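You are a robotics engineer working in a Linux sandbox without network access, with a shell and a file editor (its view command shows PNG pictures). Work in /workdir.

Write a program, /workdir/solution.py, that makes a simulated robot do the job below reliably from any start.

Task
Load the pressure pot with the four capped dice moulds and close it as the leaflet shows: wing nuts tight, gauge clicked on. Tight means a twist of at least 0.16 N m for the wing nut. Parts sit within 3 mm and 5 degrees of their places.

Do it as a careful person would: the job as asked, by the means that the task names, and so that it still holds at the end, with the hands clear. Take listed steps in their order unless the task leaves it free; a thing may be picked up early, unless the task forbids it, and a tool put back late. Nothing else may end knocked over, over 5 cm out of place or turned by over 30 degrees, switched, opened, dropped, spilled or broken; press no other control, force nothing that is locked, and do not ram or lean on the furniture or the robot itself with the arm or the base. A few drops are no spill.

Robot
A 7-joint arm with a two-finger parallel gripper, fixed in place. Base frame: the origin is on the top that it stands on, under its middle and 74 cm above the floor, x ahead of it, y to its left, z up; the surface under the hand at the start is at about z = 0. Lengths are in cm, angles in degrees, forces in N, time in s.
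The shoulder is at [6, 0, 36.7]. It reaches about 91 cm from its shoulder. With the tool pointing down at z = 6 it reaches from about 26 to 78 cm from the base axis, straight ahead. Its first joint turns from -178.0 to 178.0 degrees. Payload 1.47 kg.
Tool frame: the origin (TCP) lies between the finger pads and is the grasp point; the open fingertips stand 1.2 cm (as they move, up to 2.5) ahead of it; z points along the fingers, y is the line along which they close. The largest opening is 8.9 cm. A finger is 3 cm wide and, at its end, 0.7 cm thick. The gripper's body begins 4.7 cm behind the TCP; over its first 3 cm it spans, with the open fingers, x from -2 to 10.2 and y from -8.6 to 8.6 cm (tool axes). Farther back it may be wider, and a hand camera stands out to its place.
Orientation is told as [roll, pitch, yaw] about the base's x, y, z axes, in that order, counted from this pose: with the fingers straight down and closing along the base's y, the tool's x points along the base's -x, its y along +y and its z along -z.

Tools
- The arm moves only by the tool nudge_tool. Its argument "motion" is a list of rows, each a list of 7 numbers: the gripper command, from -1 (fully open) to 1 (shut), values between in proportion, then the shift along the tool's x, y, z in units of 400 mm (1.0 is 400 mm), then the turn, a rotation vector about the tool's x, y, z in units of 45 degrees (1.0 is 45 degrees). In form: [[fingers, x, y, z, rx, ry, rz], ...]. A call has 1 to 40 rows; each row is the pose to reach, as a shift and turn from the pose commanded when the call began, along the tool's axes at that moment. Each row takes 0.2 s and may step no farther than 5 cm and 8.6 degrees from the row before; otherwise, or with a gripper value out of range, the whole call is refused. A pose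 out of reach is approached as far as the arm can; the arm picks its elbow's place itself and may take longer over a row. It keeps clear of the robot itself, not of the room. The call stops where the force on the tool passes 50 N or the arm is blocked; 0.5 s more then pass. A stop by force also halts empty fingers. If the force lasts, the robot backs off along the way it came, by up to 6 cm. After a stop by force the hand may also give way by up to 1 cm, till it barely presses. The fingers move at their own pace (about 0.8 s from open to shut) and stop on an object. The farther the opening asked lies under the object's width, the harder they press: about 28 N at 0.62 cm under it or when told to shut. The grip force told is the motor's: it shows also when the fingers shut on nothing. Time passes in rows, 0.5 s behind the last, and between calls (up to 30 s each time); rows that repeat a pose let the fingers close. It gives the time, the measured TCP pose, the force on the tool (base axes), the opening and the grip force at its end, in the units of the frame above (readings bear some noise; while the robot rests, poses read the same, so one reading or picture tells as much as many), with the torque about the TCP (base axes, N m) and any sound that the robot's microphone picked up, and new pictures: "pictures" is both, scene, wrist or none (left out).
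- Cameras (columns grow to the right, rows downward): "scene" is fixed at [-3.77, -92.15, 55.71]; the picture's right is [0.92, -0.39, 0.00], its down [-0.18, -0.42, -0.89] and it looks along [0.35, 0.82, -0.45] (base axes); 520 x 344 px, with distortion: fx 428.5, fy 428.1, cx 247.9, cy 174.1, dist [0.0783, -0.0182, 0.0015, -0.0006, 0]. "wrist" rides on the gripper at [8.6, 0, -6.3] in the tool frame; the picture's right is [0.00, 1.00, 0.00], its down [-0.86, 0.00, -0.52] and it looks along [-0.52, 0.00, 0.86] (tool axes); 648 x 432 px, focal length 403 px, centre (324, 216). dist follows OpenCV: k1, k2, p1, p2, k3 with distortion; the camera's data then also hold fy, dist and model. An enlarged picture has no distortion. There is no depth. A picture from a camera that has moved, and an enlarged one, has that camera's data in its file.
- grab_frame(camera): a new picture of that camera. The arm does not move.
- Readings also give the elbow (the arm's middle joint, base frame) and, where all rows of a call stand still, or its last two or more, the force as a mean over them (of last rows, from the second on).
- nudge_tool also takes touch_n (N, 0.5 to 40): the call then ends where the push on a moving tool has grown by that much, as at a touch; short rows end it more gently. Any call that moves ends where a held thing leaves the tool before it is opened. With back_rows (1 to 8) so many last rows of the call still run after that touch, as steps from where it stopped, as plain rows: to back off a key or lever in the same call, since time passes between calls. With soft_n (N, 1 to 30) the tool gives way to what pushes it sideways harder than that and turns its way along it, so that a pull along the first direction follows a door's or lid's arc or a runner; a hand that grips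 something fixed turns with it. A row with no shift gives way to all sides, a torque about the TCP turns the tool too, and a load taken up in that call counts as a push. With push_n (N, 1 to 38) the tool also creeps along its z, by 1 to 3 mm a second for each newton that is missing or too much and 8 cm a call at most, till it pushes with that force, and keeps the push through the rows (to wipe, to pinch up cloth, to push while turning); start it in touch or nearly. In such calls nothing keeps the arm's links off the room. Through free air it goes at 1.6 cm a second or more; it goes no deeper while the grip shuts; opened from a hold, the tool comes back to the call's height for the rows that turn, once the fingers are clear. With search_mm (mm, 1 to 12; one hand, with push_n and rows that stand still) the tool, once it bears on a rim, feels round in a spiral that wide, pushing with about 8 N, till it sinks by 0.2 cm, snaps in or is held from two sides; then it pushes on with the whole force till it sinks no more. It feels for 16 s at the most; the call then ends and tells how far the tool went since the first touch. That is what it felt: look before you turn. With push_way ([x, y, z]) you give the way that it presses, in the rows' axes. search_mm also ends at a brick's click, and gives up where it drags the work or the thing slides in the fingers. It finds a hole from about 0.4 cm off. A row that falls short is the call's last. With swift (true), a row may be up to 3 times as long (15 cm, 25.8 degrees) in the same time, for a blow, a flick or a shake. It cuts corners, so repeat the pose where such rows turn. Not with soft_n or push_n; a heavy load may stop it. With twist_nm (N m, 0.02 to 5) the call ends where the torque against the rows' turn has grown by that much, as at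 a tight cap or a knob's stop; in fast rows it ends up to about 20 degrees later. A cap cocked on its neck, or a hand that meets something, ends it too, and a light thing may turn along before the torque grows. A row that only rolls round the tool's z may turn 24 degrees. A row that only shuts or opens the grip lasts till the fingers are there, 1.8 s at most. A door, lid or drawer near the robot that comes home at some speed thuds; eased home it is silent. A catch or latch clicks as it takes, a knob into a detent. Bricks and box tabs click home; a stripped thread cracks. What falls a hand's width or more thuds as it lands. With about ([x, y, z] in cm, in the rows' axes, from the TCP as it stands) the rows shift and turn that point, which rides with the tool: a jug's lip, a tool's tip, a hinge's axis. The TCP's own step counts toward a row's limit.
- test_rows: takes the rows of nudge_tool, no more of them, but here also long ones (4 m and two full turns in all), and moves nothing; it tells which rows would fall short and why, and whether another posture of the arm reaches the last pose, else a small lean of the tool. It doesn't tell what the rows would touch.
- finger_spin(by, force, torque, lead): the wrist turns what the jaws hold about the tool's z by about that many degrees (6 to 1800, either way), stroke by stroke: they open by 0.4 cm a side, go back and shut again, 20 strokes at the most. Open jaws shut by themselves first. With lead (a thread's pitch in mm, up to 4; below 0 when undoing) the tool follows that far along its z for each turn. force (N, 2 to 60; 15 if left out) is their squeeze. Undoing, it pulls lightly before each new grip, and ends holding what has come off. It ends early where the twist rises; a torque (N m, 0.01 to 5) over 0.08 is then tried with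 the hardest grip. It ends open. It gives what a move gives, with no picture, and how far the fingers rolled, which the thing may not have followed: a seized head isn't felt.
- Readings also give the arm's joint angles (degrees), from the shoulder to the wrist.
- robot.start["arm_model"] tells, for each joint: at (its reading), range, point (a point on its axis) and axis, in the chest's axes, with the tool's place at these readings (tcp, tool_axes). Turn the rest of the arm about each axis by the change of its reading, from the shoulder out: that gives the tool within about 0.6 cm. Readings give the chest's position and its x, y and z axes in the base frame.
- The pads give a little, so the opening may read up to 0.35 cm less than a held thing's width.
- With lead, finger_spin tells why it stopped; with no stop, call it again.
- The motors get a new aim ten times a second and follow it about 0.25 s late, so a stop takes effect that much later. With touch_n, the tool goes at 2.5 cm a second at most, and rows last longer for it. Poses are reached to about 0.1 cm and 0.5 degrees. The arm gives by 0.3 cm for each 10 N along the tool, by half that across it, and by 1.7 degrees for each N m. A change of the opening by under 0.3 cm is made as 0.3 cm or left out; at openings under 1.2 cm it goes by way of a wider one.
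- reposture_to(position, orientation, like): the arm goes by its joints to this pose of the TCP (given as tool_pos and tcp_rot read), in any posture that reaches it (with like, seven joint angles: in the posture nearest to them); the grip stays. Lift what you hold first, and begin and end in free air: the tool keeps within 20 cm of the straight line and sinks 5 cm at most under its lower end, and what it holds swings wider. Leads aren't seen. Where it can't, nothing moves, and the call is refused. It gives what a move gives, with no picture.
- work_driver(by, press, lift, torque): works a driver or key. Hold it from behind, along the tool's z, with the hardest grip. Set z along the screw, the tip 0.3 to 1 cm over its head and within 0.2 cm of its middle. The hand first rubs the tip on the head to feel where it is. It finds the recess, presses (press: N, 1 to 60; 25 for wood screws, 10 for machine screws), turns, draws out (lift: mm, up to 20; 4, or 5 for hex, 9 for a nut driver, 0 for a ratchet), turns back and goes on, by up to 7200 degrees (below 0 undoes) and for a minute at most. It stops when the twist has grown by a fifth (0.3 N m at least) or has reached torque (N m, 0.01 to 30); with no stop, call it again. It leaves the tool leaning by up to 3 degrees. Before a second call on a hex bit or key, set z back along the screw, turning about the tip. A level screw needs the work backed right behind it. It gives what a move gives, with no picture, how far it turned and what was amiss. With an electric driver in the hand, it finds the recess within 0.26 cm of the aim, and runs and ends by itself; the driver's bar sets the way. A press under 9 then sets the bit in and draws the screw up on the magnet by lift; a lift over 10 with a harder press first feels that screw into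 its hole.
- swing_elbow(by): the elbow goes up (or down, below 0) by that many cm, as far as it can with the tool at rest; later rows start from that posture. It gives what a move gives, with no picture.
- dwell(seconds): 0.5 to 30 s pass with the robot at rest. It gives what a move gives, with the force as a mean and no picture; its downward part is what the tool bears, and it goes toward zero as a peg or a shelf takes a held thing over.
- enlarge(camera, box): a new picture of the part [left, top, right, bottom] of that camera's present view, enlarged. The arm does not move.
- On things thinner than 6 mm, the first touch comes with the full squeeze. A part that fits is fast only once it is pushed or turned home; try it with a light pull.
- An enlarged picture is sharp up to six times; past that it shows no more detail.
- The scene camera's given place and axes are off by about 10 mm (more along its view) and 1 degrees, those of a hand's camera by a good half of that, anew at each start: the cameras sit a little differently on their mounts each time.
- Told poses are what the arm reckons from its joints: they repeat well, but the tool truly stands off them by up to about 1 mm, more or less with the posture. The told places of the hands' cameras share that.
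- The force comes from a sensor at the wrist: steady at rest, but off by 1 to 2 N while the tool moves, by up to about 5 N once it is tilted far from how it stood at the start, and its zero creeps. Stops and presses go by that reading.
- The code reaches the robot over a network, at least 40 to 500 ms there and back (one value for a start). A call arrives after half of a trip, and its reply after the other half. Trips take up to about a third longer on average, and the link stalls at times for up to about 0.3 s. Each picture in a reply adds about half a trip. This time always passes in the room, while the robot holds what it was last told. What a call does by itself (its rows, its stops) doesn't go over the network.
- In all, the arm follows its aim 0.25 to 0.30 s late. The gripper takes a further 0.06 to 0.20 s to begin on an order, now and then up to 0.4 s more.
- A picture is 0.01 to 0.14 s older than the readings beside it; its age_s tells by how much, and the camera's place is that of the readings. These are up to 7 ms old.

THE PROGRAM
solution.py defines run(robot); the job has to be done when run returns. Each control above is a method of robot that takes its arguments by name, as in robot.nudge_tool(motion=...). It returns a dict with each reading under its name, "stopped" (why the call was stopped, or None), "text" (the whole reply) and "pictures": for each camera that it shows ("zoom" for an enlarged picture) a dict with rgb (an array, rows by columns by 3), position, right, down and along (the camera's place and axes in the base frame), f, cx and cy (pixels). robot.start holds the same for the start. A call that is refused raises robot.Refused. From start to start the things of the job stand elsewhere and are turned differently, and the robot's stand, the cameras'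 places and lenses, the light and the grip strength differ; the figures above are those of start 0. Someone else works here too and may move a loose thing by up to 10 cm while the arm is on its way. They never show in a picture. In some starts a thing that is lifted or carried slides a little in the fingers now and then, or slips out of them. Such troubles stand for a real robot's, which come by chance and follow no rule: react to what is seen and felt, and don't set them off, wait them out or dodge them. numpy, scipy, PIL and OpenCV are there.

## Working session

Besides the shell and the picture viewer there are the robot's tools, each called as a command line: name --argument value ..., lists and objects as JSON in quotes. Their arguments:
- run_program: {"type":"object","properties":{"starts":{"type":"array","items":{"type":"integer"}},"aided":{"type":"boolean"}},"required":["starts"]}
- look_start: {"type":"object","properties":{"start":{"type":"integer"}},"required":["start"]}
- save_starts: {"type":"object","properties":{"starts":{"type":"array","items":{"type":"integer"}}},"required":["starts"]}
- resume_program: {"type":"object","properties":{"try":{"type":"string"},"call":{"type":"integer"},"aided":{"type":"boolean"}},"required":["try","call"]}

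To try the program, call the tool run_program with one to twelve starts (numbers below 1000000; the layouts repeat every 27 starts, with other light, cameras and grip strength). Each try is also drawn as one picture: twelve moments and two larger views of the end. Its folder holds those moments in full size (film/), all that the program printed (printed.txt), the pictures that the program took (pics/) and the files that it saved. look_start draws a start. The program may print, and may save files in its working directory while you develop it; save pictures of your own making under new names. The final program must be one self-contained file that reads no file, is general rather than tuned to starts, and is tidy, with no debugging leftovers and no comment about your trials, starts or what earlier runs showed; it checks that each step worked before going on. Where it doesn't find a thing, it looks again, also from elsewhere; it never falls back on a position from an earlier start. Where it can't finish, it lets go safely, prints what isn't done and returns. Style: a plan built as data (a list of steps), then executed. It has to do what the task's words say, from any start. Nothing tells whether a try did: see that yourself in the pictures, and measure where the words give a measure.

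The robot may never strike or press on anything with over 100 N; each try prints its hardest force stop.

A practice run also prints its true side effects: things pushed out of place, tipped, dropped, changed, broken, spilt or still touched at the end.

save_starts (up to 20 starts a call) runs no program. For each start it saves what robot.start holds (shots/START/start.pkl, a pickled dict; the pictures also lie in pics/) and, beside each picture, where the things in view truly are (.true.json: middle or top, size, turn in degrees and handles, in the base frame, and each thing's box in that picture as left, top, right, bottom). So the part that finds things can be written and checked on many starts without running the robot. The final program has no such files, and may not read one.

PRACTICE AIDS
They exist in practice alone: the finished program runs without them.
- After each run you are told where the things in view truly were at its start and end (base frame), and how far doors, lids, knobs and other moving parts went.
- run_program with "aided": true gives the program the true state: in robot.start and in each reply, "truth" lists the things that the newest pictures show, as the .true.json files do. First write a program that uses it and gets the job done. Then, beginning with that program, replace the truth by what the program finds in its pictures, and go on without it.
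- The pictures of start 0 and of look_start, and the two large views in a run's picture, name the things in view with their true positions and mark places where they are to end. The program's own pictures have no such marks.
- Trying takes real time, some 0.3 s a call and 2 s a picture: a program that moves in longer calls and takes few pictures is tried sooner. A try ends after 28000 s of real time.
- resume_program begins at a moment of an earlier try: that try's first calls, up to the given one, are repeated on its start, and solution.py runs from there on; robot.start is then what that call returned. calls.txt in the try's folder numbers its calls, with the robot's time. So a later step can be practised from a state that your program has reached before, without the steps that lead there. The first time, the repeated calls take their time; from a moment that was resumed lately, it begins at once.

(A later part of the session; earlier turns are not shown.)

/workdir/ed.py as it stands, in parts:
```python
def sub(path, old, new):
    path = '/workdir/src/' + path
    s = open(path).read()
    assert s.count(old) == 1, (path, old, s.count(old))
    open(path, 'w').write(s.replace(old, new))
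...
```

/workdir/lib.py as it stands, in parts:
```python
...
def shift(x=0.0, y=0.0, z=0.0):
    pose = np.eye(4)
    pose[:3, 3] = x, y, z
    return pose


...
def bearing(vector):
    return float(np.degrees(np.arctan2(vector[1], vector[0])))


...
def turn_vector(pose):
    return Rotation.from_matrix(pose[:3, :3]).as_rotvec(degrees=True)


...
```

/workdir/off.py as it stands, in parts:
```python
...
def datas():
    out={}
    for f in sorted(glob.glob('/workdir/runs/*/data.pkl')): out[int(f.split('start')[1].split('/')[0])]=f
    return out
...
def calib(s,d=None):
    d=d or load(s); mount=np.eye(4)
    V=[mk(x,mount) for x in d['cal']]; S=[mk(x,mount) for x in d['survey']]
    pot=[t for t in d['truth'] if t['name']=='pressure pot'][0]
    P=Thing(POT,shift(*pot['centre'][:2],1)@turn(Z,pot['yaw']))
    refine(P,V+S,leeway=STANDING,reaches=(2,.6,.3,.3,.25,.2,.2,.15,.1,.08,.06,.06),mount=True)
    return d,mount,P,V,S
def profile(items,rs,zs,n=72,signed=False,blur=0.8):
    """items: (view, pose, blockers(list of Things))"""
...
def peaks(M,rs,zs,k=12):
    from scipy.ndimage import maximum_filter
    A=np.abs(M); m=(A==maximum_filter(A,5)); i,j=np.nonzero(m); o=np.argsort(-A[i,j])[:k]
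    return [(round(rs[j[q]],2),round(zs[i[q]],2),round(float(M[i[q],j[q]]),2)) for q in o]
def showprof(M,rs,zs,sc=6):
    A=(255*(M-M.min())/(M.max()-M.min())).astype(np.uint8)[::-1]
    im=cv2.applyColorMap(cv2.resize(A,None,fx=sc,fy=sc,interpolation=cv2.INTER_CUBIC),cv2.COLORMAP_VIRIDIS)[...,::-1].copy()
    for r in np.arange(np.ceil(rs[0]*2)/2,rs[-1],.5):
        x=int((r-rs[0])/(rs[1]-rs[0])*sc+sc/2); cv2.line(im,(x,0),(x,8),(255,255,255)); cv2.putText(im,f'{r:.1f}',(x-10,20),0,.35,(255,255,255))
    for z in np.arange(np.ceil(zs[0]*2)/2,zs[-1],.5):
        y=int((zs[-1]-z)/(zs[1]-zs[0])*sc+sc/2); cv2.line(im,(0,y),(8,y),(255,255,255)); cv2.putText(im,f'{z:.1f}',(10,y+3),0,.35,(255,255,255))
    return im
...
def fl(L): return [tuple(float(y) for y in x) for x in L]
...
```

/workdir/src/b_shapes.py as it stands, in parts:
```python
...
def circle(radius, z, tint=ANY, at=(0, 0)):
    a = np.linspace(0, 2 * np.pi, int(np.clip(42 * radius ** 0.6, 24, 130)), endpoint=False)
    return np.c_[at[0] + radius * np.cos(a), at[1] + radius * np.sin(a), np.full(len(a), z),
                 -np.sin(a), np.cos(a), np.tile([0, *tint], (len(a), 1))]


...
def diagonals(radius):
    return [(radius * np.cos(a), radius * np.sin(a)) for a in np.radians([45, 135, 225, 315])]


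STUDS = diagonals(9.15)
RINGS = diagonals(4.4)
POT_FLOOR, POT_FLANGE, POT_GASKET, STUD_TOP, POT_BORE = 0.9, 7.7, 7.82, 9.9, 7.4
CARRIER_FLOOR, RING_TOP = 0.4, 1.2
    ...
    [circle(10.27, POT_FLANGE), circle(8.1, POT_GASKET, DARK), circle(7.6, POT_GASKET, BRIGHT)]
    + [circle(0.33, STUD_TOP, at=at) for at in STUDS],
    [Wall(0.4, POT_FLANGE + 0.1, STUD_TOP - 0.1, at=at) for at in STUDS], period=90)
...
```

```bash
cd /workdir && cat src/i_hand.py src/j_job.py
```

```text
# ---------------------------------------------------------------- picking and placing

SQUEEZE = 0.8
PITCH_HALF = 0.06
TIGHT = 0.4
IN_HAND = (0.5, 0.2, 0.5, 0.3, 10, 0.3)
HOPS = np.array([(x, y) for x in np.arange(-0.6, 0.61, 0.05) for y in np.arange(-0.6, 0.61, 0.05)])


class Hand:
    """Takes things, keeps watch on them in the fingers and sets them down."""

    def __init__(self, arm, bench):
        self.arm, self.bench = arm, bench
        self.grasp = self.gripped = None
        self.shunned = []

    def rise(self, pose):
        """How far a thing has to be lifted from a pose to be in free air."""
        pot = self.bench.pot.pose
        return max(5.0, (pot[2, 3] + STUD_TOP + 1.5 - pose[2, 3]) * (apart(pose, pot) < 12))

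    def planner(self, thing):
        return GraspPlanner(thing, self.bench.things(thing), self.rise(thing.pose))

    def spots(self, thing):
        """Places on the board to stand a thing on; one that is let go a little aslant falls upright."""
        spot, skin = self.bench.free_spot(thing), thing.shape.skin
        foot = np.linalg.norm(skin[skin[:, 2] < 0.1], axis=1).max()
        tilts = (0,) if tilt_of(thing.pose) < 10 else (0, -15, 15, -30, 30, -50, 50, -72, 72)
        return [Place(shift(z=foot * np.sin(np.radians(abs(tilt)))) @ spot @ turn(Z, heading) @ turn(Y, tilt), 5.0,
                      cost=abs(tilt) / 12) for heading in range(0, 360, 45) for tilt in tilts]

    def grip(self, thing, grasp, views, place):
        """Takes hold of a thing, after a last look from just above it."""
        arm, bench, width = self.arm, self.bench, grasp.hold.grip.width
        arm.fingers(grasp.opening)
        self.shunned.append(grasp.poses(thing)[-1])
        if not arm.go(grasp.poses(thing), bench.things(), chains(place.poses(grasp.hold), bench.things(thing))[1][:8, 0]):
            raise Trouble("there is no way to it")
        last, blockers = [arm.close_up(thing.skin)], bench.things(thing, TABLE)
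        seen = refine(replace(thing), last, blockers, NUDGED)
        log("hover", seen.pose[:3, 3] - thing.pose[:3, 3], seen.score, *truth(seen))  # DEV
        if seen.score < 0.6 * thing.score or apart(seen.pose, thing.pose) > 0.5:
            raise Trouble("it is no longer where it was")
        thing.pose = grounded(refine(seen, views + 2 * last, blockers, UPRIGHT if tilt_of(thing.pose) < 0.2 else FREE))
        at = grasp.poses(thing)[-1]
        arm.move(placed(at, at[:3, 3] + 0.2 * grasp.way), touch_n=6)
        if not arm.reply["stopped"]:
            arm.move(at, 0.25, touch_n=5)
        if arm.reply["stopped"]:
            raise Trouble("the fingers met something")
        arm.settle(at)
        arm.fingers(width - SQUEEZE)
        log("grip", arm.opening, arm.reply["grip_force"], arm.force, (inverse(arm.pose) @ at)[:3, 3])  # DEV
        if abs(arm.opening + 0.1 - width) > 0.35 or arm.reply["grip_force"] < 5:
            arm.fingers(grasp.opening)
            raise Trouble("the jaws did not close on it")
        short = (inverse(arm.pose) @ at)[:3, 3] * (1, 0, 1)
        arm.held = Thing(thing.shape, shift(*short) @ inverse(at) @ thing.pose)
        self.grasp, arm.width = grasp, arm.opening
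        self.gripped = refine(replace(arm.held), [self._own_view()], (), IN_HAND)
        log("gripped", self.gripped.middle - arm.held.middle, turn_vector(self.gripped.pose @ inverse(arm.held.pose)), self.gripped.score, *truth(self.arm.load))  # DEV

    def take(self, thing, grasp, views, place):
        """Picks a loose thing up."""
        self.grip(thing, grasp, views, place)
        self.bench.loose.remove(thing)
        above, _, at = grasp.poses(thing)
        self.arm.move(shift(*0.6 * unit(grasp.way + 3 * Z)) @ at, 0.3)
        self.arm.move(above, 2.0)

    def _own_view(self):
        return self.arm.close_up(self.arm.load.skin, 1.2).from_hand()

    def watch(self):
        """Looks whether the held thing has slid in the fingers, and notes how it lies now."""
        before, view = self.gripped, self._own_view()
        seen = refine(replace(before), [view], (), IN_HAND)
        if seen.score < 0.8 * before.score:
            middle = shift(*before.middle)
            for angle in range(-30, 31, 10):
                tipped = Thing(before.shape, middle @ turn(Y, angle) @ inverse(middle) @ before.pose)
                refine(tipped, [view], (), (0.6, 0.1, 0.6, 0.3, 10, 0.3), (1.5, *FINE))
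                seen = tipped if tipped.score > seen.score + 0.05 else seen
        slide = seen.pose @ inverse(before.pose)
        log("in hand", seen.middle - before.middle, turn_vector(slide), seen.score, *truth(self.arm.load))  # DEV
        if np.linalg.norm(seen.middle - before.middle) > 0.2 or abs(turn_vector(slide)[1]) > 2.5:
            self.arm.held.pose, self.gripped = slide @ self.arm.held.pose, seen
            log("SLID", *truth(self.arm.load))  # DEV

    def carry(self, place):
        """Brings the held thing above a place, and gives the pose that it is to have there."""
        if not self.arm.go(place.poses(self.grasp.hold), self.bench.things()):
            raise Trouble("there is no way to its place")
        self.watch()
        return place.pose @ turn(Z, -self.grasp.side)

    def lower(self, pose, entry, play, force):
        """Lowers the held thing to a pose in a hole or on a peg that begins so far above it.

        Where it lands on a rim, it hops to the likeliest spot that is left, which lies the way the rim pushes it.
        """
        arm = self.arm
        goal = pose @ inverse(arm.held.pose)
        chance = np.exp(-(HOPS ** 2).sum(1) / 0.03) + 0.01 * np.exp(-(HOPS ** 2).sum(1) / 0.2)
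        finds = np.linalg.norm(HOPS - HOPS[:, None], axis=2) < play
        if arm.move(shift(z=entry + 0.9) @ goal, touch_n=6)["stopped"]:
            raise Trouble("something is in its way")
        jams = 0
        for _ in range(16):
            aim = shift(*HOPS[(finds @ chance).argmax()]) @ goal
            arm.move(shift(z=entry + 0.3) @ aim, 0.3, touch_n=6)
            arm.settle(shift(z=entry + 0.3) @ aim, 1)
            still = arm.lean()
            for _ in range(4):
                arm.move(shift(z=-0.3) @ aim, max(0.07, entry / 30), touch_n=force)
                push = arm.lean(0.12) - still
                landed, aside = (arm.pose - goal)[:3, 3], np.linalg.norm(push[:2])
                log("down", (aim - goal)[:2, 3], landed, push)  # DEV
                if push[2] > 1.5:
                    break
            if landed[2] < 0.1 + min(entry, 1) / 5:
                if aside < 1.5 or jams == 2:
                    return
                jams += 1
            chance[np.linalg.norm(HOPS - landed[:2], axis=1) < play] *= 0.15
            chance *= np.exp(1.5 * unit(HOPS - landed[:2]) @ unit(push[:2]) * min(aside, 2))
            arm.move(shift(z=0.3) @ arm.pose)
        raise Trouble("it does not go in")

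    def release(self, spare, rise):
        """Lets go and lifts the hand clear; gives the thing as it was left."""
        arm, thing = self.arm, self.arm.load
        arm.held = None
        arm.fingers(self.grasp.hold.grip.width + spare)
        arm.free = arm.move(shift(z=rise) @ arm.pose, 2.0)["tool_pos"]
        return thing

    def set_down(self, place=None):
        """Stands the held thing on a free spot of the board."""
        arm, thing = self.arm, self.arm.load
        place = place or self.planner(thing).place(self.grasp.hold, self.spots(thing))
        if not place:
            raise Trouble("there is no room to set it down")
        pose = self.carry(place)
        goal = shift(z=BOARD_TOP - Thing(thing.shape, pose).skin[:, 2].min()) @ pose @ inverse(arm.held.pose)
        arm.move(shift(z=1.2) @ goal, touch_n=5)
        arm.move(shift(z=-0.4) @ goal, 0.15, touch_n=3)
        self.bench.loose.insert(0, replace(self.release(2.5, place.rise), doubt=0.6))

    def stand_clear(self):
        """Leaves the hand empty and in free air; what cannot be carried to a free spot is lowered where it is."""
        arm = self.arm
        try:
            if arm.held:
                self.set_down()
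        except Trouble:
            if arm.held:
                arm.move(shift(z=-arm.load.skin[:, 2].min()) @ arm.pose, 1.0, touch_n=4)
                self.release(RELEASE, 5.0)

    def is_fast(self):
        """Tries with a light pull whether the held thing is caught."""
        arm, pose = self.arm, self.arm.pose
        arm.rest()
        arm.move(shift(z=0.7) @ pose, 0.07, touch_n=7)
        caught = bool(arm.reply["stopped"])
        log("pull", caught, (arm.pose - pose)[:3, 3], arm.force)  # DEV
        arm.move(pose, 0.2, touch_n=10)
        return caught

    def _regrip(self, offset):
        """Opens clear of the wings, goes half a turn back and by an offset in the base frame, and shuts again."""
        arm = self.arm
        offset = arm.pose[:3, :3].T @ offset
        arm.asked = HUB.width + WING_ROOM
        rows = [arm.row()] * 2 + [arm.row(share * offset, -180 * share * Z) for share in (*np.linspace(0, 1, 9)[1:], 1)]
        arm.asked = HUB.width - SQUEEZE
        arm.run(rows + [arm.row(offset, -180 * Z)] * 3)
        if arm.reply["stopped"] or arm.opening > arm.width + 0.4:
            raise Trouble("the jaws did not close on the nut")

    def _tighten(self, room, zero):
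        """Turns slowly through the room that is left of a stroke; says whether the nut has become tight."""
        arm = self.arm
        for _ in range(30):
            twist = arm.twist() - zero
            if twist > TIGHT or room < (-25 if twist > 0.15 else 2):
                break
            room -= arm.roll(3, 1.5) if twist > 0.15 or arm.reply["stopped"] else arm.roll(min(room, 60), 2, twist_nm=0.2)
            log("  creep", arm.twist() - zero, arm.opening, bearing(arm.pose[:3, 0]))  # DEV
        return arm.twist() - zero > TIGHT

    def screw(self, height):
        """Screws the held nut down from so high over its seat, half a turn at a time, till it is tight."""
        arm = self.arm
        level, lowest, caught = arm.pose[2, 3], arm.pose[2, 3] - height, False
        zero, still = arm.twist(), arm.force
        for stroke in range(26):
            options = {} if caught else {"push_n": 5}
            turned = arm.roll(180, 22.5, caught * PITCH_HALF, twist_nm=0.12, **options)
            log("stroke", stroke, turned, arm.pose[:3, 3], arm.force - still, arm.twist() - zero, arm.opening)  # DEV
            if self._tighten(180 - turned, zero):
                return
            pushed = (arm.force - still)[:2]
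            caught = caught or stroke % 2 and self.is_fast()
            level = max(lowest, level - PITCH_HALF * bool(caught))
            self._regrip(np.r_[0.01 * (pushed - pushed.clip(-3, 3)), level - arm.pose[2, 3]])
        raise Trouble("the nut does not get tight")

    def click(self):
        """Pushes the held thing home; says whether it has snapped in."""
        arm, pose = self.arm, self.arm.pose
        arm.move(shift(z=-1.1) @ pose, 0.1, touch_n=26)
        log("click", arm.force, (arm.pose - pose)[:3, 3], arm.reply.get("heard"), arm.reply["stopped"])  # DEV
        arm.move(shift(z=0.03 * max(arm.force[2], 0)) @ arm.pose, 0.3)
        return self.is_fast()

    def press(self, thing):
        """Presses on top of a thing with the shut fingers, from just above it."""
        arm, pose = self.arm, self.arm.pose
        arm.fingers(0)
        top = placed(pose, apply(thing.pose, (0, 0, thing.shape.height + tip_reach(0))))
        arm.move(shift(z=0.8) @ top, touch_n=6)
        arm.move(shift(z=-1.3) @ top, 0.1, touch_n=28)
        log("press", arm.force, (arm.pose - top)[:3, 3], arm.reply.get("heard"), arm.reply["stopped"])  # DEV
        arm.move(pose)


# ---------------------------------------------------------------- the job

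@dataclass
class Step:
    """A part to fit: what it goes on and its pose there.

    It meets that part at the entry's height over its seat, with some play, and slides on under some force.
    A part that has to be fixed then rests short of its seat, by its travel.
    """
    name: str
    shape: Shape
    base: str
    seat: np.ndarray
    entry: float
    play: float = 0.14
    force: float = 2.5
    fixing: str = None
    travel: float = 0.0


COVER_LEVEL = POT_GASKET + COVER_TOP
PLAN = [
    Step("carrier", CARRIER, "pot", shift(z=POT_FLOOR), POT_GASKET - POT_FLOOR, play=0.25, force=5),
    *(Step(f"mould {k}", MOULD, "carrier", shift(*at, CARRIER_FLOOR), RING_TOP - CARRIER_FLOOR)
      for k, at in enumerate(RINGS, 1)),
    *(Step(f"cap {k}", CAP, f"mould {k}", shift(z=MOULD.height - CAP_PLUG), CAP_PLUG) for k in range(1, 5)),
    Step("cover", COVER, "pot", shift(z=POT_GASKET), STUD_TOP - POT_GASKET, play=0.11, force=7),
    *(Step(f"wing nut {k}", NUT, "pot", shift(*STUDS[stud], COVER_LEVEL), STUD_TOP - COVER_LEVEL, force=4, fixing="screw", travel=0.9)
      for k, stud in enumerate((0, 2, 1, 3), 1)),
    Step("gauge", GAUGE, "cover", shift(z=BLOCK_TOP), 1.3, force=9, fixing="click", travel=0.1),
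]


class Job:
    def __init__(self, robot):
        self.arm = Arm(robot)
        self.bench = Bench(self.arm, {step.shape: sum(other.shape is step.shape for other in PLAN) for step in PLAN})
        self.hand = Hand(self.arm, self.bench)

    def seat(self, step):
        return self.bench.seated[step.base].pose @ step.seat

    def seats(self, step):
        seat, screw = self.seat(step), step.fixing == "screw"
        return [Place(seat @ turn(Z, side), self.hand.rise(seat), None if screw else side, 180 * screw)
                for side in (GRIPS[step.shape][0].sides if step.shape is COVER else range(0, 360, 15))]

    def fetch(self, step):
        """Takes a part in a grasp that suits its seat, standing it up on the board first if need be."""
        hand, shape = self.hand, step.shape
        for _ in range(5):
            thing, views = self.bench.find(shape)
            planner = hand.planner(thing)
            choice = planner.grasp(self.seats(step), GRIPS[shape][:1], 21 if shape in (MOULD, CAP) else 1, hand.shunned)
            if choice:
                hand.take(thing, choice[0], views, choice[1])
                return choice[1]
            choice = planner.grasp(hand.spots(thing), GRIPS[shape], 180, hand.shunned)
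            if not choice:
                self.bench.loose.sort(key=lambda other: other is thing)
                raise Trouble("there is no way to grasp it")
            log("REGRASP", choice[0].hold.grip.width, tilt_of(choice[0].hold.pose), tilt_of(choice[1].pose))  # DEV
            hand.take(thing, choice[0], views, choice[1])
            hand.set_down(choice[1])
        raise Trouble("it does not come to stand upright")

    def aim(self, step, place):
        """Carries the part above its seat, looks at the seat once more and gives the pose for the part."""
        arm, bench, base = self.arm, self.bench, self.bench.seated[step.base]
        pose = self.hand.carry(place)
        if step.shape is COVER:
            return pose
        view = arm.close_up(Thing(step.shape, pose).skin, 1.0)
        seen = refine(replace(base), [view], bench.things(base, TABLE) + [arm.load], SHIFTED, (0.35, *FINE))
        log("base", seen.pose[:3, 3] - base.pose[:3, 3], seen.score, *truth(seen))  # DEV
        if seen.score > 0.35 and apart(seen.pose, base.pose) < 0.6:
            return seen.pose @ inverse(base.pose) @ pose
        if not bench.pot_stands(arm.view(), arm.load):
            raise Trouble("the pot is not where it was")
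        return pose

    def see(self, step):
        """Looks at a fitted part and notes its pose; gives the views. One that is not on its seat is loose again."""
        bench, thing, seat = self.bench, self.bench.seated[step.name], self.seat(step)
        views = bench.looks(thing, 2, leans=(8, 20, 30), margin=2.5)
        spins = [thing.pose @ spin for spin in attitudes(step.shape, (0,))] if step.fixing else [thing.pose]
        seen = locate(step.shape, views, thing.middle, spins, bench.things(thing, TABLE), 0.5, (0.3, 0.3, 0.5, 4, 4, 20))
        off = inverse(seat) @ seen.pose
        log("check", step.name, off[:3, 3], turn_vector(off), seen.score, *truth(seen))  # DEV
        turned = not step.fixing and step.shape.period and abs(wrap(bearing(off[:3, 0]), step.shape.period)) > 4
        if seen.score < 0.3 or turned or apart(seen.pose, seat) > 0.5 or tilt_of(off) > 4.5 or off[2, 3] > step.travel + 0.45:
            del bench.seated[step.name]
            bench.loose.insert(0, replace(seen, doubt=0.3))
            raise Trouble("it does not sit in its place")
        thing.pose, thing.score = placed(upright(seen.pose), (*seen.pose[:2, 3], seat[2, 3] + off[2, 3] * bool(step.fixing))), seen.score
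        return views

    def put(self, step):
        """Brings a part onto its seat and keeps hold of it."""
        pose = self.aim(step, self.fetch(step))
        self.hand.lower(shift(z=step.travel) @ pose, step.entry - step.travel, step.play, step.force)
        self.bench.seated[step.name] = Thing(step.shape, pose)

    def hold_again(self, step):
        """Takes hold of a part that is on its seat but not fixed yet."""
        views, thing = self.see(step), self.bench.seated[step.name]
        places = [Place(thing.pose @ turn(Z, side), 5.0, side, 180 * (step.fixing == "screw")) for side in GRIPS[step.shape][0].sides]
        choice = self.hand.planner(thing).grasp(places, GRIPS[step.shape][:1], 1)
        if not choice:
            raise Trouble("there is no way to grasp it")
        self.hand.grip(thing, choice[0], views, choice[1])

    def fit(self, step):
        hand = self.hand
        if step.name not in self.bench.seated:
            self.put(step)
        elif step.fixing:
            self.hold_again(step)
        thing, seat, fixed = self.bench.seated[step.name], self.seat(step), True
        try:
            if step.fixing == "screw":
                hand.screw(self.arm.load.pose[2, 3] - seat[2, 3])
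            elif step.fixing == "click":
                fixed = hand.click()
        finally:
            if self.arm.held:
                left = hand.release(WING_ROOM if step.fixing else RELEASE, hand.rise(seat))
                thing.pose = placed(aligned(left.pose, seat, step.shape.period), (*left.pose[:2, 3], seat[2, 3]))
        if not fixed:
            hand.press(thing)
            raise Trouble("it has not snapped in")
        self.see(step)
        if thing.pose[2, 3] > seat[2, 3] + 0.55:
            raise Trouble("it is not home")

    def do(self, step):
        """Carries out a step, and begins it anew after any trouble; says whether it is done."""
        self.hand.shunned = []
        for attempt in range(8):
            try:
                self.arm.withdraw()
                if self.arm.held:
                    self.hand.set_down()
                if attempt in (3, 6):
                    self.bench.survey()
                self.fit(step)
                return True
            except (Trouble, self.arm.robot.Refused) as trouble:
                print(f"{step.name}: {trouble}")
                log("TROUBLE", step.name, trouble)  # DEV
                if isinstance(trouble, Slip) and step.name not in self.bench.seated:
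                    log("SLIP at", trouble.load.middle, tilt_of(trouble.load.pose))  # DEV
                    self.bench.note_fall(trouble.load)
        return False


def run(robot):
    job = Job(robot)
    left = list(itertools.dropwhile(job.do, PLAN))
    job.hand.stand_clear()
    print(f"Not done: {', '.join(step.name for step in left)}." if left else "The pot is loaded and closed.")
```

```bash
cd /workdir && cat src/DEBUG.py x3.py build.sh sl.sh at.py ed.py; cat t8.py; cat off.py; ls; ls runs | tail -20
```

```text
import pickle, time
_T0 = time.time()
_TRUTH = []
_CALLS = [0]
_NAMES = {'mould carrier': CARRIER, 'dice mould': MOULD, 'mould cap': CAP, 'pot cover': COVER, 'wing nut': NUT, 'pressure gauge': GAUGE, 'pressure pot': POT}
_LOG = open('log.txt', 'w') if __name__ != 'lib' else None
def _fmt(x):
    if isinstance(x, np.ndarray): return '[' + ' '.join(f'{v:.2f}' for v in x.ravel()) + ']'
    if isinstance(x, float): return f'{x:.2f}'
    return str(x)
def log(*a):
    print(f"#{_CALLS[0]} {time.time()-_T0:.0f}s", *map(_fmt, a), file=_LOG, flush=True)
def truth(thing):
    c = [t for t in _TRUTH if _NAMES.get(t['name']) is thing.shape]
    if not c: return ()
    t = min(c, key=lambda t: np.linalg.norm(thing.middle - t['centre']))
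    return ('| err', thing.middle - t['centre'], 'tilt', t['tilt'], 'yawerr', float(wrap(bearing(thing.pose[:3, 0]) - t['yaw'], thing.shape.period or 1e-9)))
class Spy:
    def __init__(self, robot): self._r = robot; self.start = robot.start; self.Refused = robot.Refused
    def __getattr__(self, name):
        def call(**k):
            _CALLS[0] += 1
            try: r = getattr(self._r, name)(**k)
            except self.Refused as e:
                log('REFUSED', name, str(e)[:200]); raise
            if name in ('grab_frame', 'enlarge') and 'truth' in r: _TRUTH[:] = r['truth']
            if r.get('stopped') and 'as much as was asked' not in r['stopped']: log('STOPPED', name, r['stopped'])
            if r.get('would fall short'): log('SHORT', str(r['would fall short'])[:300])
            for line in r.get('text', '').split('\n'):
                if 'sound' in line.lower() or 'heard' in line.lower(): log('SOUND', line[:200])
            return r
        return call
_FIXED = dict(POT=POT, CARRIER=CARRIER, MOULD=MOULD, CAP=CAP, COVER=COVER, NUT=NUT, GAUGE=GAUGE, TABLE=TABLE, STAND=STAND)
def _enc(o):
    for k, v in _FIXED.items():
        if o is v: return ('@', k)
    if isinstance(o, (Thing, Shape, Tube, Hull, Wall)): return ('#', type(o).__name__, {k: _enc(v) for k, v in o.__dict__.items()})
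    if isinstance(o, dict): return {k: _enc(v) for k, v in o.items()}
    if isinstance(o, list): return [_enc(v) for v in o]
    if isinstance(o, tuple): return tuple(_enc(v) for v in o)
    return o
def _dec(o):
    if isinstance(o, tuple) and o and isinstance(o[0], str) and o[0] == '@': return _FIXED[o[1]]
    if isinstance(o, tuple) and o and isinstance(o[0], str) and o[0] == '#':
        x = object.__new__(globals()[o[1]]); x.__dict__.update(_dec(o[2])); return x
    if isinstance(o, dict): return {k: _dec(v) for k, v in o.items()}
    if isinstance(o, list): return [_dec(v) for v in o]
    if isinstance(o, tuple): return tuple(_dec(v) for v in o)
    return o
def dump(job, name):
    log('STATE', name, 'clock', job.arm.reply['clock'])
    pickle.dump(_enc(dict(mount=job.arm.mount, asked=job.arm.asked, held=job.arm.held, clock=job.arm.reply['clock'], bench={k: v for k, v in job.bench.__dict__.items() if k not in ('arm', 'needed')})), open(f'state_{name}.pkl', 'wb'))
def restore(job, path):
    s = _dec(pickle.load(open(path, 'rb'))); job.arm.mount[:] = s['mount']; job.arm.asked = s['asked']; job.arm.held = s['held']; job.bench.__dict__.update(s['bench'])

_run, _do = run, Job.do
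def _logged(job, step):
    log('=====', step.name)
    ok = _do(job, step)
    dump(job, step.name.replace(' ', ''))
    return ok
Job.do = _logged
def run(robot):
    _run(Spy(robot))
    import resource; log('END cpu', time.process_time(), 'MB', resource.getrusage(resource.RUSAGE_SELF).ru_maxrss // 1024)
#!/bin/bash
# lib.py = all sources + debug; solution.py = lib + experiment file, or (no argument) the final program without DEV lines
cd /workdir; cat src/[a-z]_*.py src/DEBUG.py > lib.py
if [ -n "$1" ]; then cat lib.py "$1" > solution.py; else cat src/[a-z]_*.py | grep -v '# DEV$' > solution.py; fi
#!/bin/bash
# sl.sh RUN START [from-pattern] [n]: short log
f=$(ls -d /workdir/runs/$1_start$2)/log.txt
grep -vE "  fits|stroke|REFUSED|STATE|   from|creep|STOPPED nudge_tool stopped in row [0-9]+: the torque|travel True" $f | sed -E 's/^#([0-9]+) [0-9]+s /\1 /; s/stopped in row.*//; s/ tilt 0 yawerr/ y/; s/-0\.00/0/g; s/0\.00/0/g; s/\b0\././g' | awk -v p="${3:-.}" 'f||$0~p{f=1;print}' | head -${4:-60} | cut -c1-${5:-170}
import sys,pickle,glob
run=glob.glob(f'/workdir/runs/{sys.argv[1]}*')[0]; c=pickle.load(open(f'{run}/state_{sys.argv[2]}.pkl','rb'))['clock']
L=[l.split() for l in open(run+'/calls.txt') if l.strip()]
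print(run.split('/')[-1],c,[' '.join(l) for l in L if abs(float(l[1])-c)<2.5])
def sub(path, old, new):
    path = '/workdir/src/' + path
    s = open(path).read()
    assert s.count(old) == 1, (path, old, s.count(old))
    open(path, 'w').write(s.replace(old, new))
def between(path, a, b, new):
    path = '/workdir/src/' + path
    s = open(path).read()
    assert s.count(a) == 1, (path, a, s.count(a))
    i = s.index(a); j = s.index(b, i + 1) if b else len(s)
    open(path, 'w').write(s[:i] + new + s[j:])
from off import *
import cProfile,pstats
def scene(s):
    d,mount,P,V,S=calib(s); P.pose[2,3]=1
    F=P.pose@turn(Z,90); F[2,3]=0
    room=[TABLE,STAND,Thing(Shape('board',[box((-13.5,20.5),(-45,45),(0,1))]),F),Thing(Shape('back',[Hull([(x,y,z) for y in (-27,27) for x,z in ((22,0),(34,28),(60,28),(60,0))]),box((42,60),(-90,90),(0,120))]),F)]
    T=[]
    for t in d['truth']:
        if t['name'] in SH and t['name']!='pressure pot':
            th=tpose(t)
            if t['tilt']>5:
                g=[g for u,g in d['nuts']+d['round'] if u is t][0]
                th=locate(th.shape,[mk(x,mount) for x in g],np.array(t['centre']),attitudes(th.shape,(0,25,50,90,120)),span=1,tries=10); th.pose[2,3]-=.1
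            T.append(th)
    return P,F,room,T
def plan(s,P,F,room,T):
    steps=[(CARRIER,P.pose@shift(z=POT_FLOOR),11)]+[(MOULD,P.pose@shift(*at,POT_FLOOR+CARRIER_FLOOR),10) for at in RINGS]+[(CAP,P.pose@shift(*at,POT_FLOOR+CARRIER_FLOOR+2.4),8) for at in RINGS]+[(COVER,P.pose@shift(z=POT_GASKET),4)]+[(NUT,P.pose@shift(*at,POT_GASKET+COVER_TOP),4) for at in STUDS]+[(GAUGE,P.pose@shift(z=POT_GASKET+3.6),4)]
    done=[P]
    for sh,seat,rise in steps:
        c=[t for t in T if t.shape is sh]
        if not c: continue
        th=c[0]; T.remove(th); t0=time.time()
        pl=GraspPlanner(th,room+T+done,5)
        sides=GRIPS[sh][0].sides if sh is COVER else range(0,360,15)
        places=[Place(seat@turn(Z,a),rise,None if sh is NUT else a,180*(sh is NUT)) for a in sides]
        r=pl.grasp(places,GRIPS[sh][:1],1 if sh in(NUT,COVER,GAUGE,CARRIER) else 21); how='seat'
        if not r:
            spot=F@shift(12,-18,1); how='spot'
            places=[Place(spot@shift(z=0.84*np.sin(np.radians(abs(k))))@turn(Z,a)@turn(Y,k),5,cost=abs(k)/12) for a in range(0,360,45) for k in (0,-15,15,-30,30)]
            r=pl.grasp(places,GRIPS[sh])
        if r:
            g,p=r; h=g.hold
            print(s,sh.name,th.middle.round(0),round(tilt_of(th.pose)),how,'w',h.grip.width,'lean',round(90-bearing(-h.pose[[0,2],2])),'tip',apply(h.pose,(0,0,tip_reach(h.grip.width))),'side',g.side,'open',g.opening,'way',g.way.round(1),'cam@put',round(bearing((p.pose@h.pose)[:3,0])),'res',round(tilt_of(p.pose)),np.array(list(pl._costs(h,g.side,p))).round(1),round(time.time()-t0,1))
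        else: print(s,sh.name,th.middle,round(tilt_of(th.pose)),'NONE',round(time.time()-t0,1))
        done.append(Thing(sh,seat))
if __name__=='__main__':
  for s in map(int,sys.argv[1:]):
    a=scene(s); cProfile.run('plan(s,*a)','/tmp/prof')
    if len(sys.argv)==2: pstats.Stats('/tmp/prof').sort_stats('cumtime').print_stats(16)
import pickle,glob,sys,time
from lib import *
np.set_printoptions(precision=2,suppress=True,linewidth=220)
def mk(d,mount): return View(d['pic'],hand_at(d['pose'],d['opening']),mount)
def sheet(ims,cols,sc=1.0,name='m'):
    h,w=ims[0].shape[:2]; w,h=int(w*sc),int(h*sc); M=np.zeros((h*((len(ims)+cols-1)//cols),w*cols,3),np.uint8)
    for i,x in enumerate(ims): M[h*(i//cols):h*(i//cols+1),w*(i%cols):w*(i%cols+1)]=cv2.resize(x,(w,h),interpolation=cv2.INTER_AREA if sc<1 else cv2.INTER_CUBIC)
    cv2.imwrite(f'/workdir/pics/{name}.png',M[...,::-1])
def draw(v,things,blockers=(),col=(0,255,0),im=None):
    im=v.rgb.copy() if im is None else im
    for t in things:
        for p in v.edges(t,[*blockers,v.hand])[1]: cv2.circle(im,tuple(np.round(p*16).astype(int)),10,col,-1,cv2.LINE_AA,4)
    return im
def datas():
    out={}
    for f in sorted(glob.glob('/workdir/runs/*/data.pkl')): out[int(f.split('start')[1].split('/')[0])]=f
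    return out
def load(s): return pickle.load(open(datas()[s],'rb'))
def calib(s,d=None):
    d=d or load(s); mount=np.eye(4)
    V=[mk(x,mount) for x in d['cal']]; S=[mk(x,mount) for x in d['survey']]
    pot=[t for t in d['truth'] if t['name']=='pressure pot'][0]
    P=Thing(POT,shift(*pot['centre'][:2],1)@turn(Z,pot['yaw']))
    refine(P,V+S,leeway=STANDING,reaches=(2,.6,.3,.3,.25,.2,.2,.15,.1,.08,.06,.06),mount=True)
    return d,mount,P,V,S
def profile(items,rs,zs,n=72,signed=False,blur=0.8):
    """items: (view, pose, blockers(list of Things))"""
    a=np.linspace(0,2*np.pi,n,endpoint=False); R,Zz,A=np.meshgrid(rs,zs,a)
    pts=np.stack([R*np.cos(A),R*np.sin(A),Zz],-1); ways=np.stack([-np.sin(A),np.cos(A),0*A],-1)
    tot=0;cnt=0
    for v,pose,bl in items:
        p=apply(pose,pts); px=v.project(p); al=unit(v.project(p+.01*ways@pose[:3,:3].T)-px); nm=al[...,::-1]*(1,-1)
        ok=v.within(px)
        for b in bl: ok&=~b.hides(p.reshape(-1,3),v.eye).reshape(ok.shape)
        g=px.reshape(len(zs),-1,2).astype(np.float32)
        gx,gy=[cv2.remap(sl,g,None,cv2.INTER_CUBIC).reshape(*R.shape,3) for sl in [x.astype(np.float32)/16 for x in v.slopes]]
        ac=gx*nm[...,:1]+gy*nm[...,1:]
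        st=np.linalg.norm(ac,axis=-1); st=np.log1p(st/3)
        if signed: st=st*np.sign(ac.sum(-1))
        tot=tot+(st*ok).sum(-1); cnt=cnt+ok.sum(-1)
    return tot/np.maximum(cnt,1)
def peaks(M,rs,zs,k=12):
    from scipy.ndimage import maximum_filter
    A=np.abs(M); m=(A==maximum_filter(A,5)); i,j=np.nonzero(m); o=np.argsort(-A[i,j])[:k]
    return [(round(rs[j[q]],2),round(zs[i[q]],2),round(float(M[i[q],j[q]]),2)) for q in o]
def showprof(M,rs,zs,sc=6):
    A=(255*(M-M.min())/(M.max()-M.min())).astype(np.uint8)[::-1]
    im=cv2.applyColorMap(cv2.resize(A,None,fx=sc,fy=sc,interpolation=cv2.INTER_CUBIC),cv2.COLORMAP_VIRIDIS)[...,::-1].copy()
    for r in np.arange(np.ceil(rs[0]*2)/2,rs[-1],.5):
        x=int((r-rs[0])/(rs[1]-rs[0])*sc+sc/2); cv2.line(im,(x,0),(x,8),(255,255,255)); cv2.putText(im,f'{r:.1f}',(x-10,20),0,.35,(255,255,255))
    for z in np.arange(np.ceil(zs[0]*2)/2,zs[-1],.5):
        y=int((zs[-1]-z)/(zs[1]-zs[0])*sc+sc/2); cv2.line(im,(0,y),(8,y),(255,255,255)); cv2.putText(im,f'{z:.1f}',(10,y+3),0,.35,(255,255,255))
    return im
import json
def fromfile(f,mount):
    p=json.load(open(f[:-3]+'json')); p['rgb']=cv2.imread(f)[...,::-1]
    return View(p,hand_at(shift(0,0,500),8.8),mount)
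def fl(L): return [tuple(float(y) for y in x) for x in L]
SH={'mould carrier':CARRIER,'dice mould':MOULD,'mould cap':CAP,'pot cover':COVER,'wing nut':NUT,'pressure gauge':GAUGE,'pressure pot':POT}
def tpose(t,tilt=False):
    sh=SH[t['name']]; return Thing(sh,shift(*(np.array(t['centre'])-sh.middle))@turn(Z,t['yaw']))

def rounds(f):
    mount,out=pickle.load(open(f,'rb')); res=[]
    for t,vs in out:
        V=[]
        for d in vs:
            v=object.__new__(View); v.__dict__.update(d); v.hand=hand_at(d['hand'],8.88); v.mount=mount; v._maps={}; V.append(v)
        res.append((t,V))
    return mount,res
__pycache__
at.py
build.sh
cal0.py
dev.py
ed.py
kin.py
kin0.py
lib.py
m0.npy
meas.py
mon.txt
mont.py
o1.txt
o2.txt
off.py
pics
runs
shots
sl.sh
solution.py
src
start0
t1.py
t10.py
t11.py
t12.py
t13.py
t14.py
t15.py
t16.py
t17.py
t18.py
t19.py
t2.py
t20.py
t21.py
t22.py
t3.py
t4.py
t5.py
t6.py
t7.py
t8.py
t9.py
tab.py
x1.py
x2.py
x3.py
x_collect.py
024_start11
024_start12
024_start2
024_start3
024_start4
024_start5
024_start6
024_start7
024_start8
024_start9
025_start8
026_start8
027_start11
027_start2
027_start3
027_start4
027_start5
027_start6
027_start7
027_start8
```

```bash
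cd /workdir && cat t22.py; nproc; free -g
```

```text
from off import *
A=np.arange; items=[]
for s in list(datas())[:6]:
    d,mount,P,V,S=calib(s)
    items+=[(v,P.pose) for v in V]
for R in A(8.85,9.3,.05):
    studs=[(v,p@shift(*at),[]) for v,p in items for at in diagonals(R)]
    rs,zs=A(.1,.7,.02),A(9.4,10.4,.02); print(round(R,2),fl(peaks(profile(studs,rs,zs,24),rs,zs,2)))
2
               total        used        free      shared  buff/cache   available
Mem:               3           0           3           0           0           3
Swap:              0           0           0
```

```bash
cd /workdir && ./sl.sh 027 7 "= wing nut" 120 200
```

```text
996 ===== wing nut 1
1006 inspect wing nut 2 [38.03 -25.05 2.10] tilt 0 score .53 | err [.13 .15 0] y .04
1013 hover [-.22 -.13 0] .80 | err [-.09 .02 0] y -.06
1019 grip 1.69 20.90 [.12 -.39 -.59] [-.01 -.01 .03]
1020 gripped [-.07 -.02 -.21] [.03 2.32 -.01] .85 | err [.04 -.03 0] y -.10
1032 in hand [-.04 .01 -.06] [-.06 .33 .12] .52 | err [-.04 -.08 -.08] y 5.40
1033 base [-.10 .03 0] .67 | err [-.07 .16 -.05] y .21
1039 down [0 0] [-.02 -.01 .35] [-1.22 -1.89 3.31]
1045 down [-.10 -.15] [-.07 -.13 -.23] [-.76 -.13 3.40]
1050 pull True [0 0 .01] [.40 -.90 -.60]
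1091 check wing nut 1 [.12 .03 .50] [1.17 .13 54.58] .57 | err [.23 -.05 .52] y -.21
1091 ===== wing nut 2
1098 inspect wing nut 2 [11.25 -30.98 1.52] tilt 8.51 score .50 | err [.05 -.08 .42] tilt 3 yawerr -5.37
1098 REGRASP 4.00 180 0
1104 hover [.03 .16 0] .42 | err [.07 .08 .42] tilt 3 yawerr -3.66
1110 grip 4.00 21.10 [-.02 -.51 -.44] [-.07 0 -.03]
1111 gripped [-.23 .03 -.04] [-.16 .82 .07] .71 | err [.01 .01 0] tilt 3 yawerr -.90
1118 STOPPED reposture_to the held thing left the tool; the commanded pose is now the measured one
1118 TROUBLE wing nut 2 it has slipped out of the fingers
1118 SLIP at [16.60 -32.77 7.08] .45
1125 inspect wing nut 2 [18.39 -33.55 1.82] tilt 88.62 score .64 | err [.29 -.15 .02] tilt 90 yawerr 1.54
1125 TROUBLE wing nut 2 there is no way to grasp it
1133 inspect wing nut 2 [23.87 -18.91 2.30] tilt 2.47 score .76 | err [.17 -.01 .20] y .48
1139 hover [-.02 .15 0] .82 | err [.15 .14 0] y .39
1145 grip 1.69 23.10 [.21 -.67 -.86] [.04 .01 .03]
1146 gripped [-.06 -.01 -.15] [-.03 2.08 .11] .81 | err [.06 .05 0] y 1.30
1158 in hand [-.10 -.01 .07] [.02 .15 .02] .49 | err [-.01 .08 0] y 11.20
1159 base [.27 -.16 0] .78 | err [.29 -.04 -.05] y .21
1164 down [0 0] [-.04 .02 .30] [-2.44 1.45 1.07]
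1166 down [0 0] [-.05 .02 -.16] [-3.10 1.09 3.87]
1172 down [-.20 .10] [-.13 .06 .45] [1.90 -1.20 3.33]
1178 down [-.10 -.05] [-.07 0 -.13] [-.43 -.21 3.95]
1183 pull True [.01 0 0] [-2.10 .80 .10]
1220 check wing nut 2 [.18 .13 .21] [.19 -.11 -28.94] .78 | err [.06 .10 .23] y .27
1220 ===== wing nut 3
1231 inspect wing nut 2 [11.07 -18.72 1.34] tilt 1.16 score .68 | err [.17 -.02 .24] y -1.13
1231 REGRASP 4.00 150 0
1237 hover [-.11 .07 0] .78 | err [.05 .05 0] y -.39
1243 grip 4.00 21.80 [.75 -.93 -.06] [.03 .02 -.02]
1244 gripped [-.13 -.03 0] [.05 8.54 -.09] .77 | err [.01 -.05 0] tilt 1 yawerr .45
1254 in hand [.01 0 .01] [.05 .33 -.07] .81 | err [.10 -.01 0] tilt 1 yawerr .95
1266 inspect wing nut 2 [30.16 -28.23 2.10] tilt 0 score .64 | err [.16 -.03 0] y 1.45
1276 hover [-.17 -.26 0] .80 | err [-.01 -.28 0] y .46
1280 grip 1.69 21.80 [.27 -.64 -.49] [-.01 -.05 .05]
1281 gripped [.02 0 -.11] [-.06 -12.13 .06] .67 | err [.04 -.10 -.10] y .60
1290 in hand [.08 -.01 -.09] [.04 -8.32 .01] .64 | err [.04 .09 -.14] y .30
1290 SLID | err [.02 .15 -.04] y .29
1291 base [-.07 -.18 0] .60 | err [-.04 -.06 -.05] y .21
1297 down [0 0] [.04 -.03 -.07] [-1.02 .18 1.00]
1299 down [0 0] [.01 -.04 -.18] [-1.48 -.37 3.70]
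1305 down [-.15 -.05] [-.05 .01 -.16] [2.09 1.87 1.80]
1311 down [0 .15] [-.02 .08 .35] [-.92 -.76 2.80]
1317 down [-.15 .10] [-.10 .08 .35] [1.60 -2.16 .80]
1319 down [-.15 .10] [-.09 .12 -.13] [1.13 -2.48 2.89]
1324 pull True [-.10 .10 .03] [2.80 -.40 -.40]
1368 check wing nut 3 [-.05 -.28 .15] [-.07 1.08 107.09] .72 | err [.01 .06 .17] y .30
1368 ===== wing nut 4
1375 inspect wing nut 2 [18.22 -33.40 1.94] tilt 89.30 score .78 | err [.02 0 .14] tilt 90 yawerr .45
1375 TROUBLE wing nut 4 there is no way to grasp it
1382 inspect wing nut 2 [18.15 -33.43 2.08] tilt 94.47 score .64 | err [-.05 -.03 .28] tilt 90 yawerr -.81
1382 TROUBLE wing nut 4 there is no way to grasp it
1389 inspect wing nut 2 [18.17 -33.42 2.09] tilt 92.11 score .67 | err [-.03 -.02 .29] tilt 90 yawerr -1.53
1389 TROUBLE wing nut 4 there is no way to grasp it
1424 pot [26.47 .36 8.82] -88.48 .77 mount [.08 .27 .27] [-.19 .18 -.25]
1432 survey [('gau', 35, -16, .72), ('win', 19, -33, .59)]
1442 inspect wing nut 2 [18.28 -33.38 1.95] tilt 86.78 score .62 | err [.08 .02 .15] tilt 90 yawerr .54
1442 TROUBLE wing nut 4 there is no way to grasp it
1449 inspect wing nut 2 [18.31 -33.47 1.79] tilt 86.91 score .64 | err [.11 -.07 -.01] tilt 90 yawerr .34
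1449 TROUBLE wing nut 4 there is no way to grasp it
1456 inspect wing nut 2 [18.31 -33.50 1.75] tilt 87.05 score .66 | err [.11 -.10 -.05] tilt 90 yawerr .54
1456 TROUBLE wing nut 4 there is no way to grasp it
1463   travel False 1 [-71, -28, -26, 133, -4, 57, 26] [1, -41, 40]
1499 pot [26.46 .38 8.82] -88.30 .75 mount [.08 .27 .27] [-.19 .18 -.25]
1507 survey [('gau', 35, -16, .69), ('win', 18, -34, .62)]
1517 inspect wing nut 2 [18.25 -33.43 1.91] tilt 88.45 score .67 | err [.05 -.03 .11] tilt 90 yawerr 1.17
1517 TROUBLE wing nut 4 there is no way to grasp it
1524 inspect wing nut 2 [18.33 -33.46 1.85] tilt 89.02 score .59 | err [.13 -.06 .05] tilt 90 yawerr .78
1524 TROUBLE wing nut 4 there is no way to grasp it
1524 END cpu 627.56 MB 265
```

```bash
cd /workdir && python - <<'E'
from ed import *
sub('b_shapes.py','STUDS = diagonals(9.15)','STUDS = diagonals(9.0)')
sub('b_shapes.py','0.9, 7.7, 7.82, 9.9, 7.4','0.9, 7.7, 7.82, 10.03, 7.4')
sub('b_shapes.py','circle(0.33, STUD_TOP, at=at)','circle(0.3, STUD_TOP, at=at)')
E
./build.sh x3.py; cat > t22.py <<'E'
from off import *
A=np.arange; items=[]
for s in list(datas()):
    d,mount,P,V,S=calib(s)
    t=[t for t in d['truth'] if t['name']=='pressure pot'][0]
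    print(s,P.pose[:2,3]-t['centre'][:2],round(bearing(P.pose[:3,0])-t['yaw'],2),round(P.score,2),mount[:3,3],turn_vector(mount),len(V))
    items+=[(v,P.pose) for v in V]
for R in A(8.9,9.16,.05):
    studs=[(v,p@shift(*at),[]) for v,p in items for at in diagonals(R)]
    rs,zs=A(.1,.7,.02),A(9.4,10.4,.02); print(round(R,2),fl(peaks(profile(studs,rs,zs,24),rs,zs,3)))
studs=[(v,p@shift(*at),[]) for v,p in items for at in STUDS]
rs,zs=A(.1,.9,.02),A(7.3,10.4,.02); M=profile(studs,rs,zs,24); a=showprof(M,rs,zs,4)
rs,zs=A(7,10.8,.02),A(7.3,10.4,.02); M=profile([(v,p,[]) for v,p in items],rs,zs); print(fl(peaks(M,rs,zs,8))); b=showprof(M,rs,zs,4)
cv2.imwrite('pics/m.png',np.hstack([a,b])[...,::-1])
E
time python t22.py
```

```text
0 [0.   0.08] -0.07 0.75 [-0.38  0.23  0.5 ] [-0.1  -0.64  0.13] 6
10 [-0.05 -0.01] 0.06 0.8 [-0.12  0.13  0.79] [ 0.04  0.   -0.48] 6
11 [-0.04  0.07] 0.0 0.8 [-0.42  0.37  0.42] [-0.06 -0.28  0.33] 6
14 [0.08 0.09] 0.06 0.78 [-0.35  0.2  -0.67] [0.5  0.4  0.13] 6
15 [-0.03 -0.03] 0.08 0.8 [-0.13  0.15  0.55] [ 0.77 -0.25 -0.04] 6
2 [ 0.01 -0.04] 0.01 0.75 [ 1.16  0.3  -0.14] [ 0.37 -0.01  0.2 ] 6
23 [-0.02 -0.08] -0.07 0.76 [ 0.29 -0.03  0.31] [ 0.37 -0.25 -0.27] 6
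26 [-0.05 -0.06] -0.02 0.82 [ 0.32  0.31 -1.54] [-0.13  0.17  0.21] 6
4 [-0.   -0.11] 0.05 0.81 [ 1.29  0.3  -0.76] [ 0.37 -0.1  -0.48] 6
5 [0.02 0.02] -0.03 0.78 [-0.83 -0.42  0.98] [0.28 0.35 0.27] 6
8 [ 0.02 -0.01] -0.06 0.81 [-0.23 -0.09  0.03] [ 0.1  -0.22  0.36] 6
8.9 [(0.36, 10.0, 1.67), (0.28, 10.12, 1.66), (0.1, 9.5, 1.32)]
8.95 [(0.3, 10.08, 1.85), (0.24, 9.56, 1.35)]
9.0 [(0.3, 10.04, 1.96)]
9.05 [(0.3, 10.0, 1.97)]
9.1 [(0.3, 9.94, 1.86)]
9.15 [(0.32, 9.86, 1.74)]
[(7.6, 7.78, 3.02), (8.1, 7.8, 2.96), (7.38, 8.0, 2.29), (7.46, 7.48, 2.25), (10.28, 7.82, 2.09), (7.36, 9.4, 1.51), (7.2, 9.6, 1.43), (7.74, 9.94, 1.11)]
real	2m11.848s
user	1m37.999s
sys	0m41.583s
```

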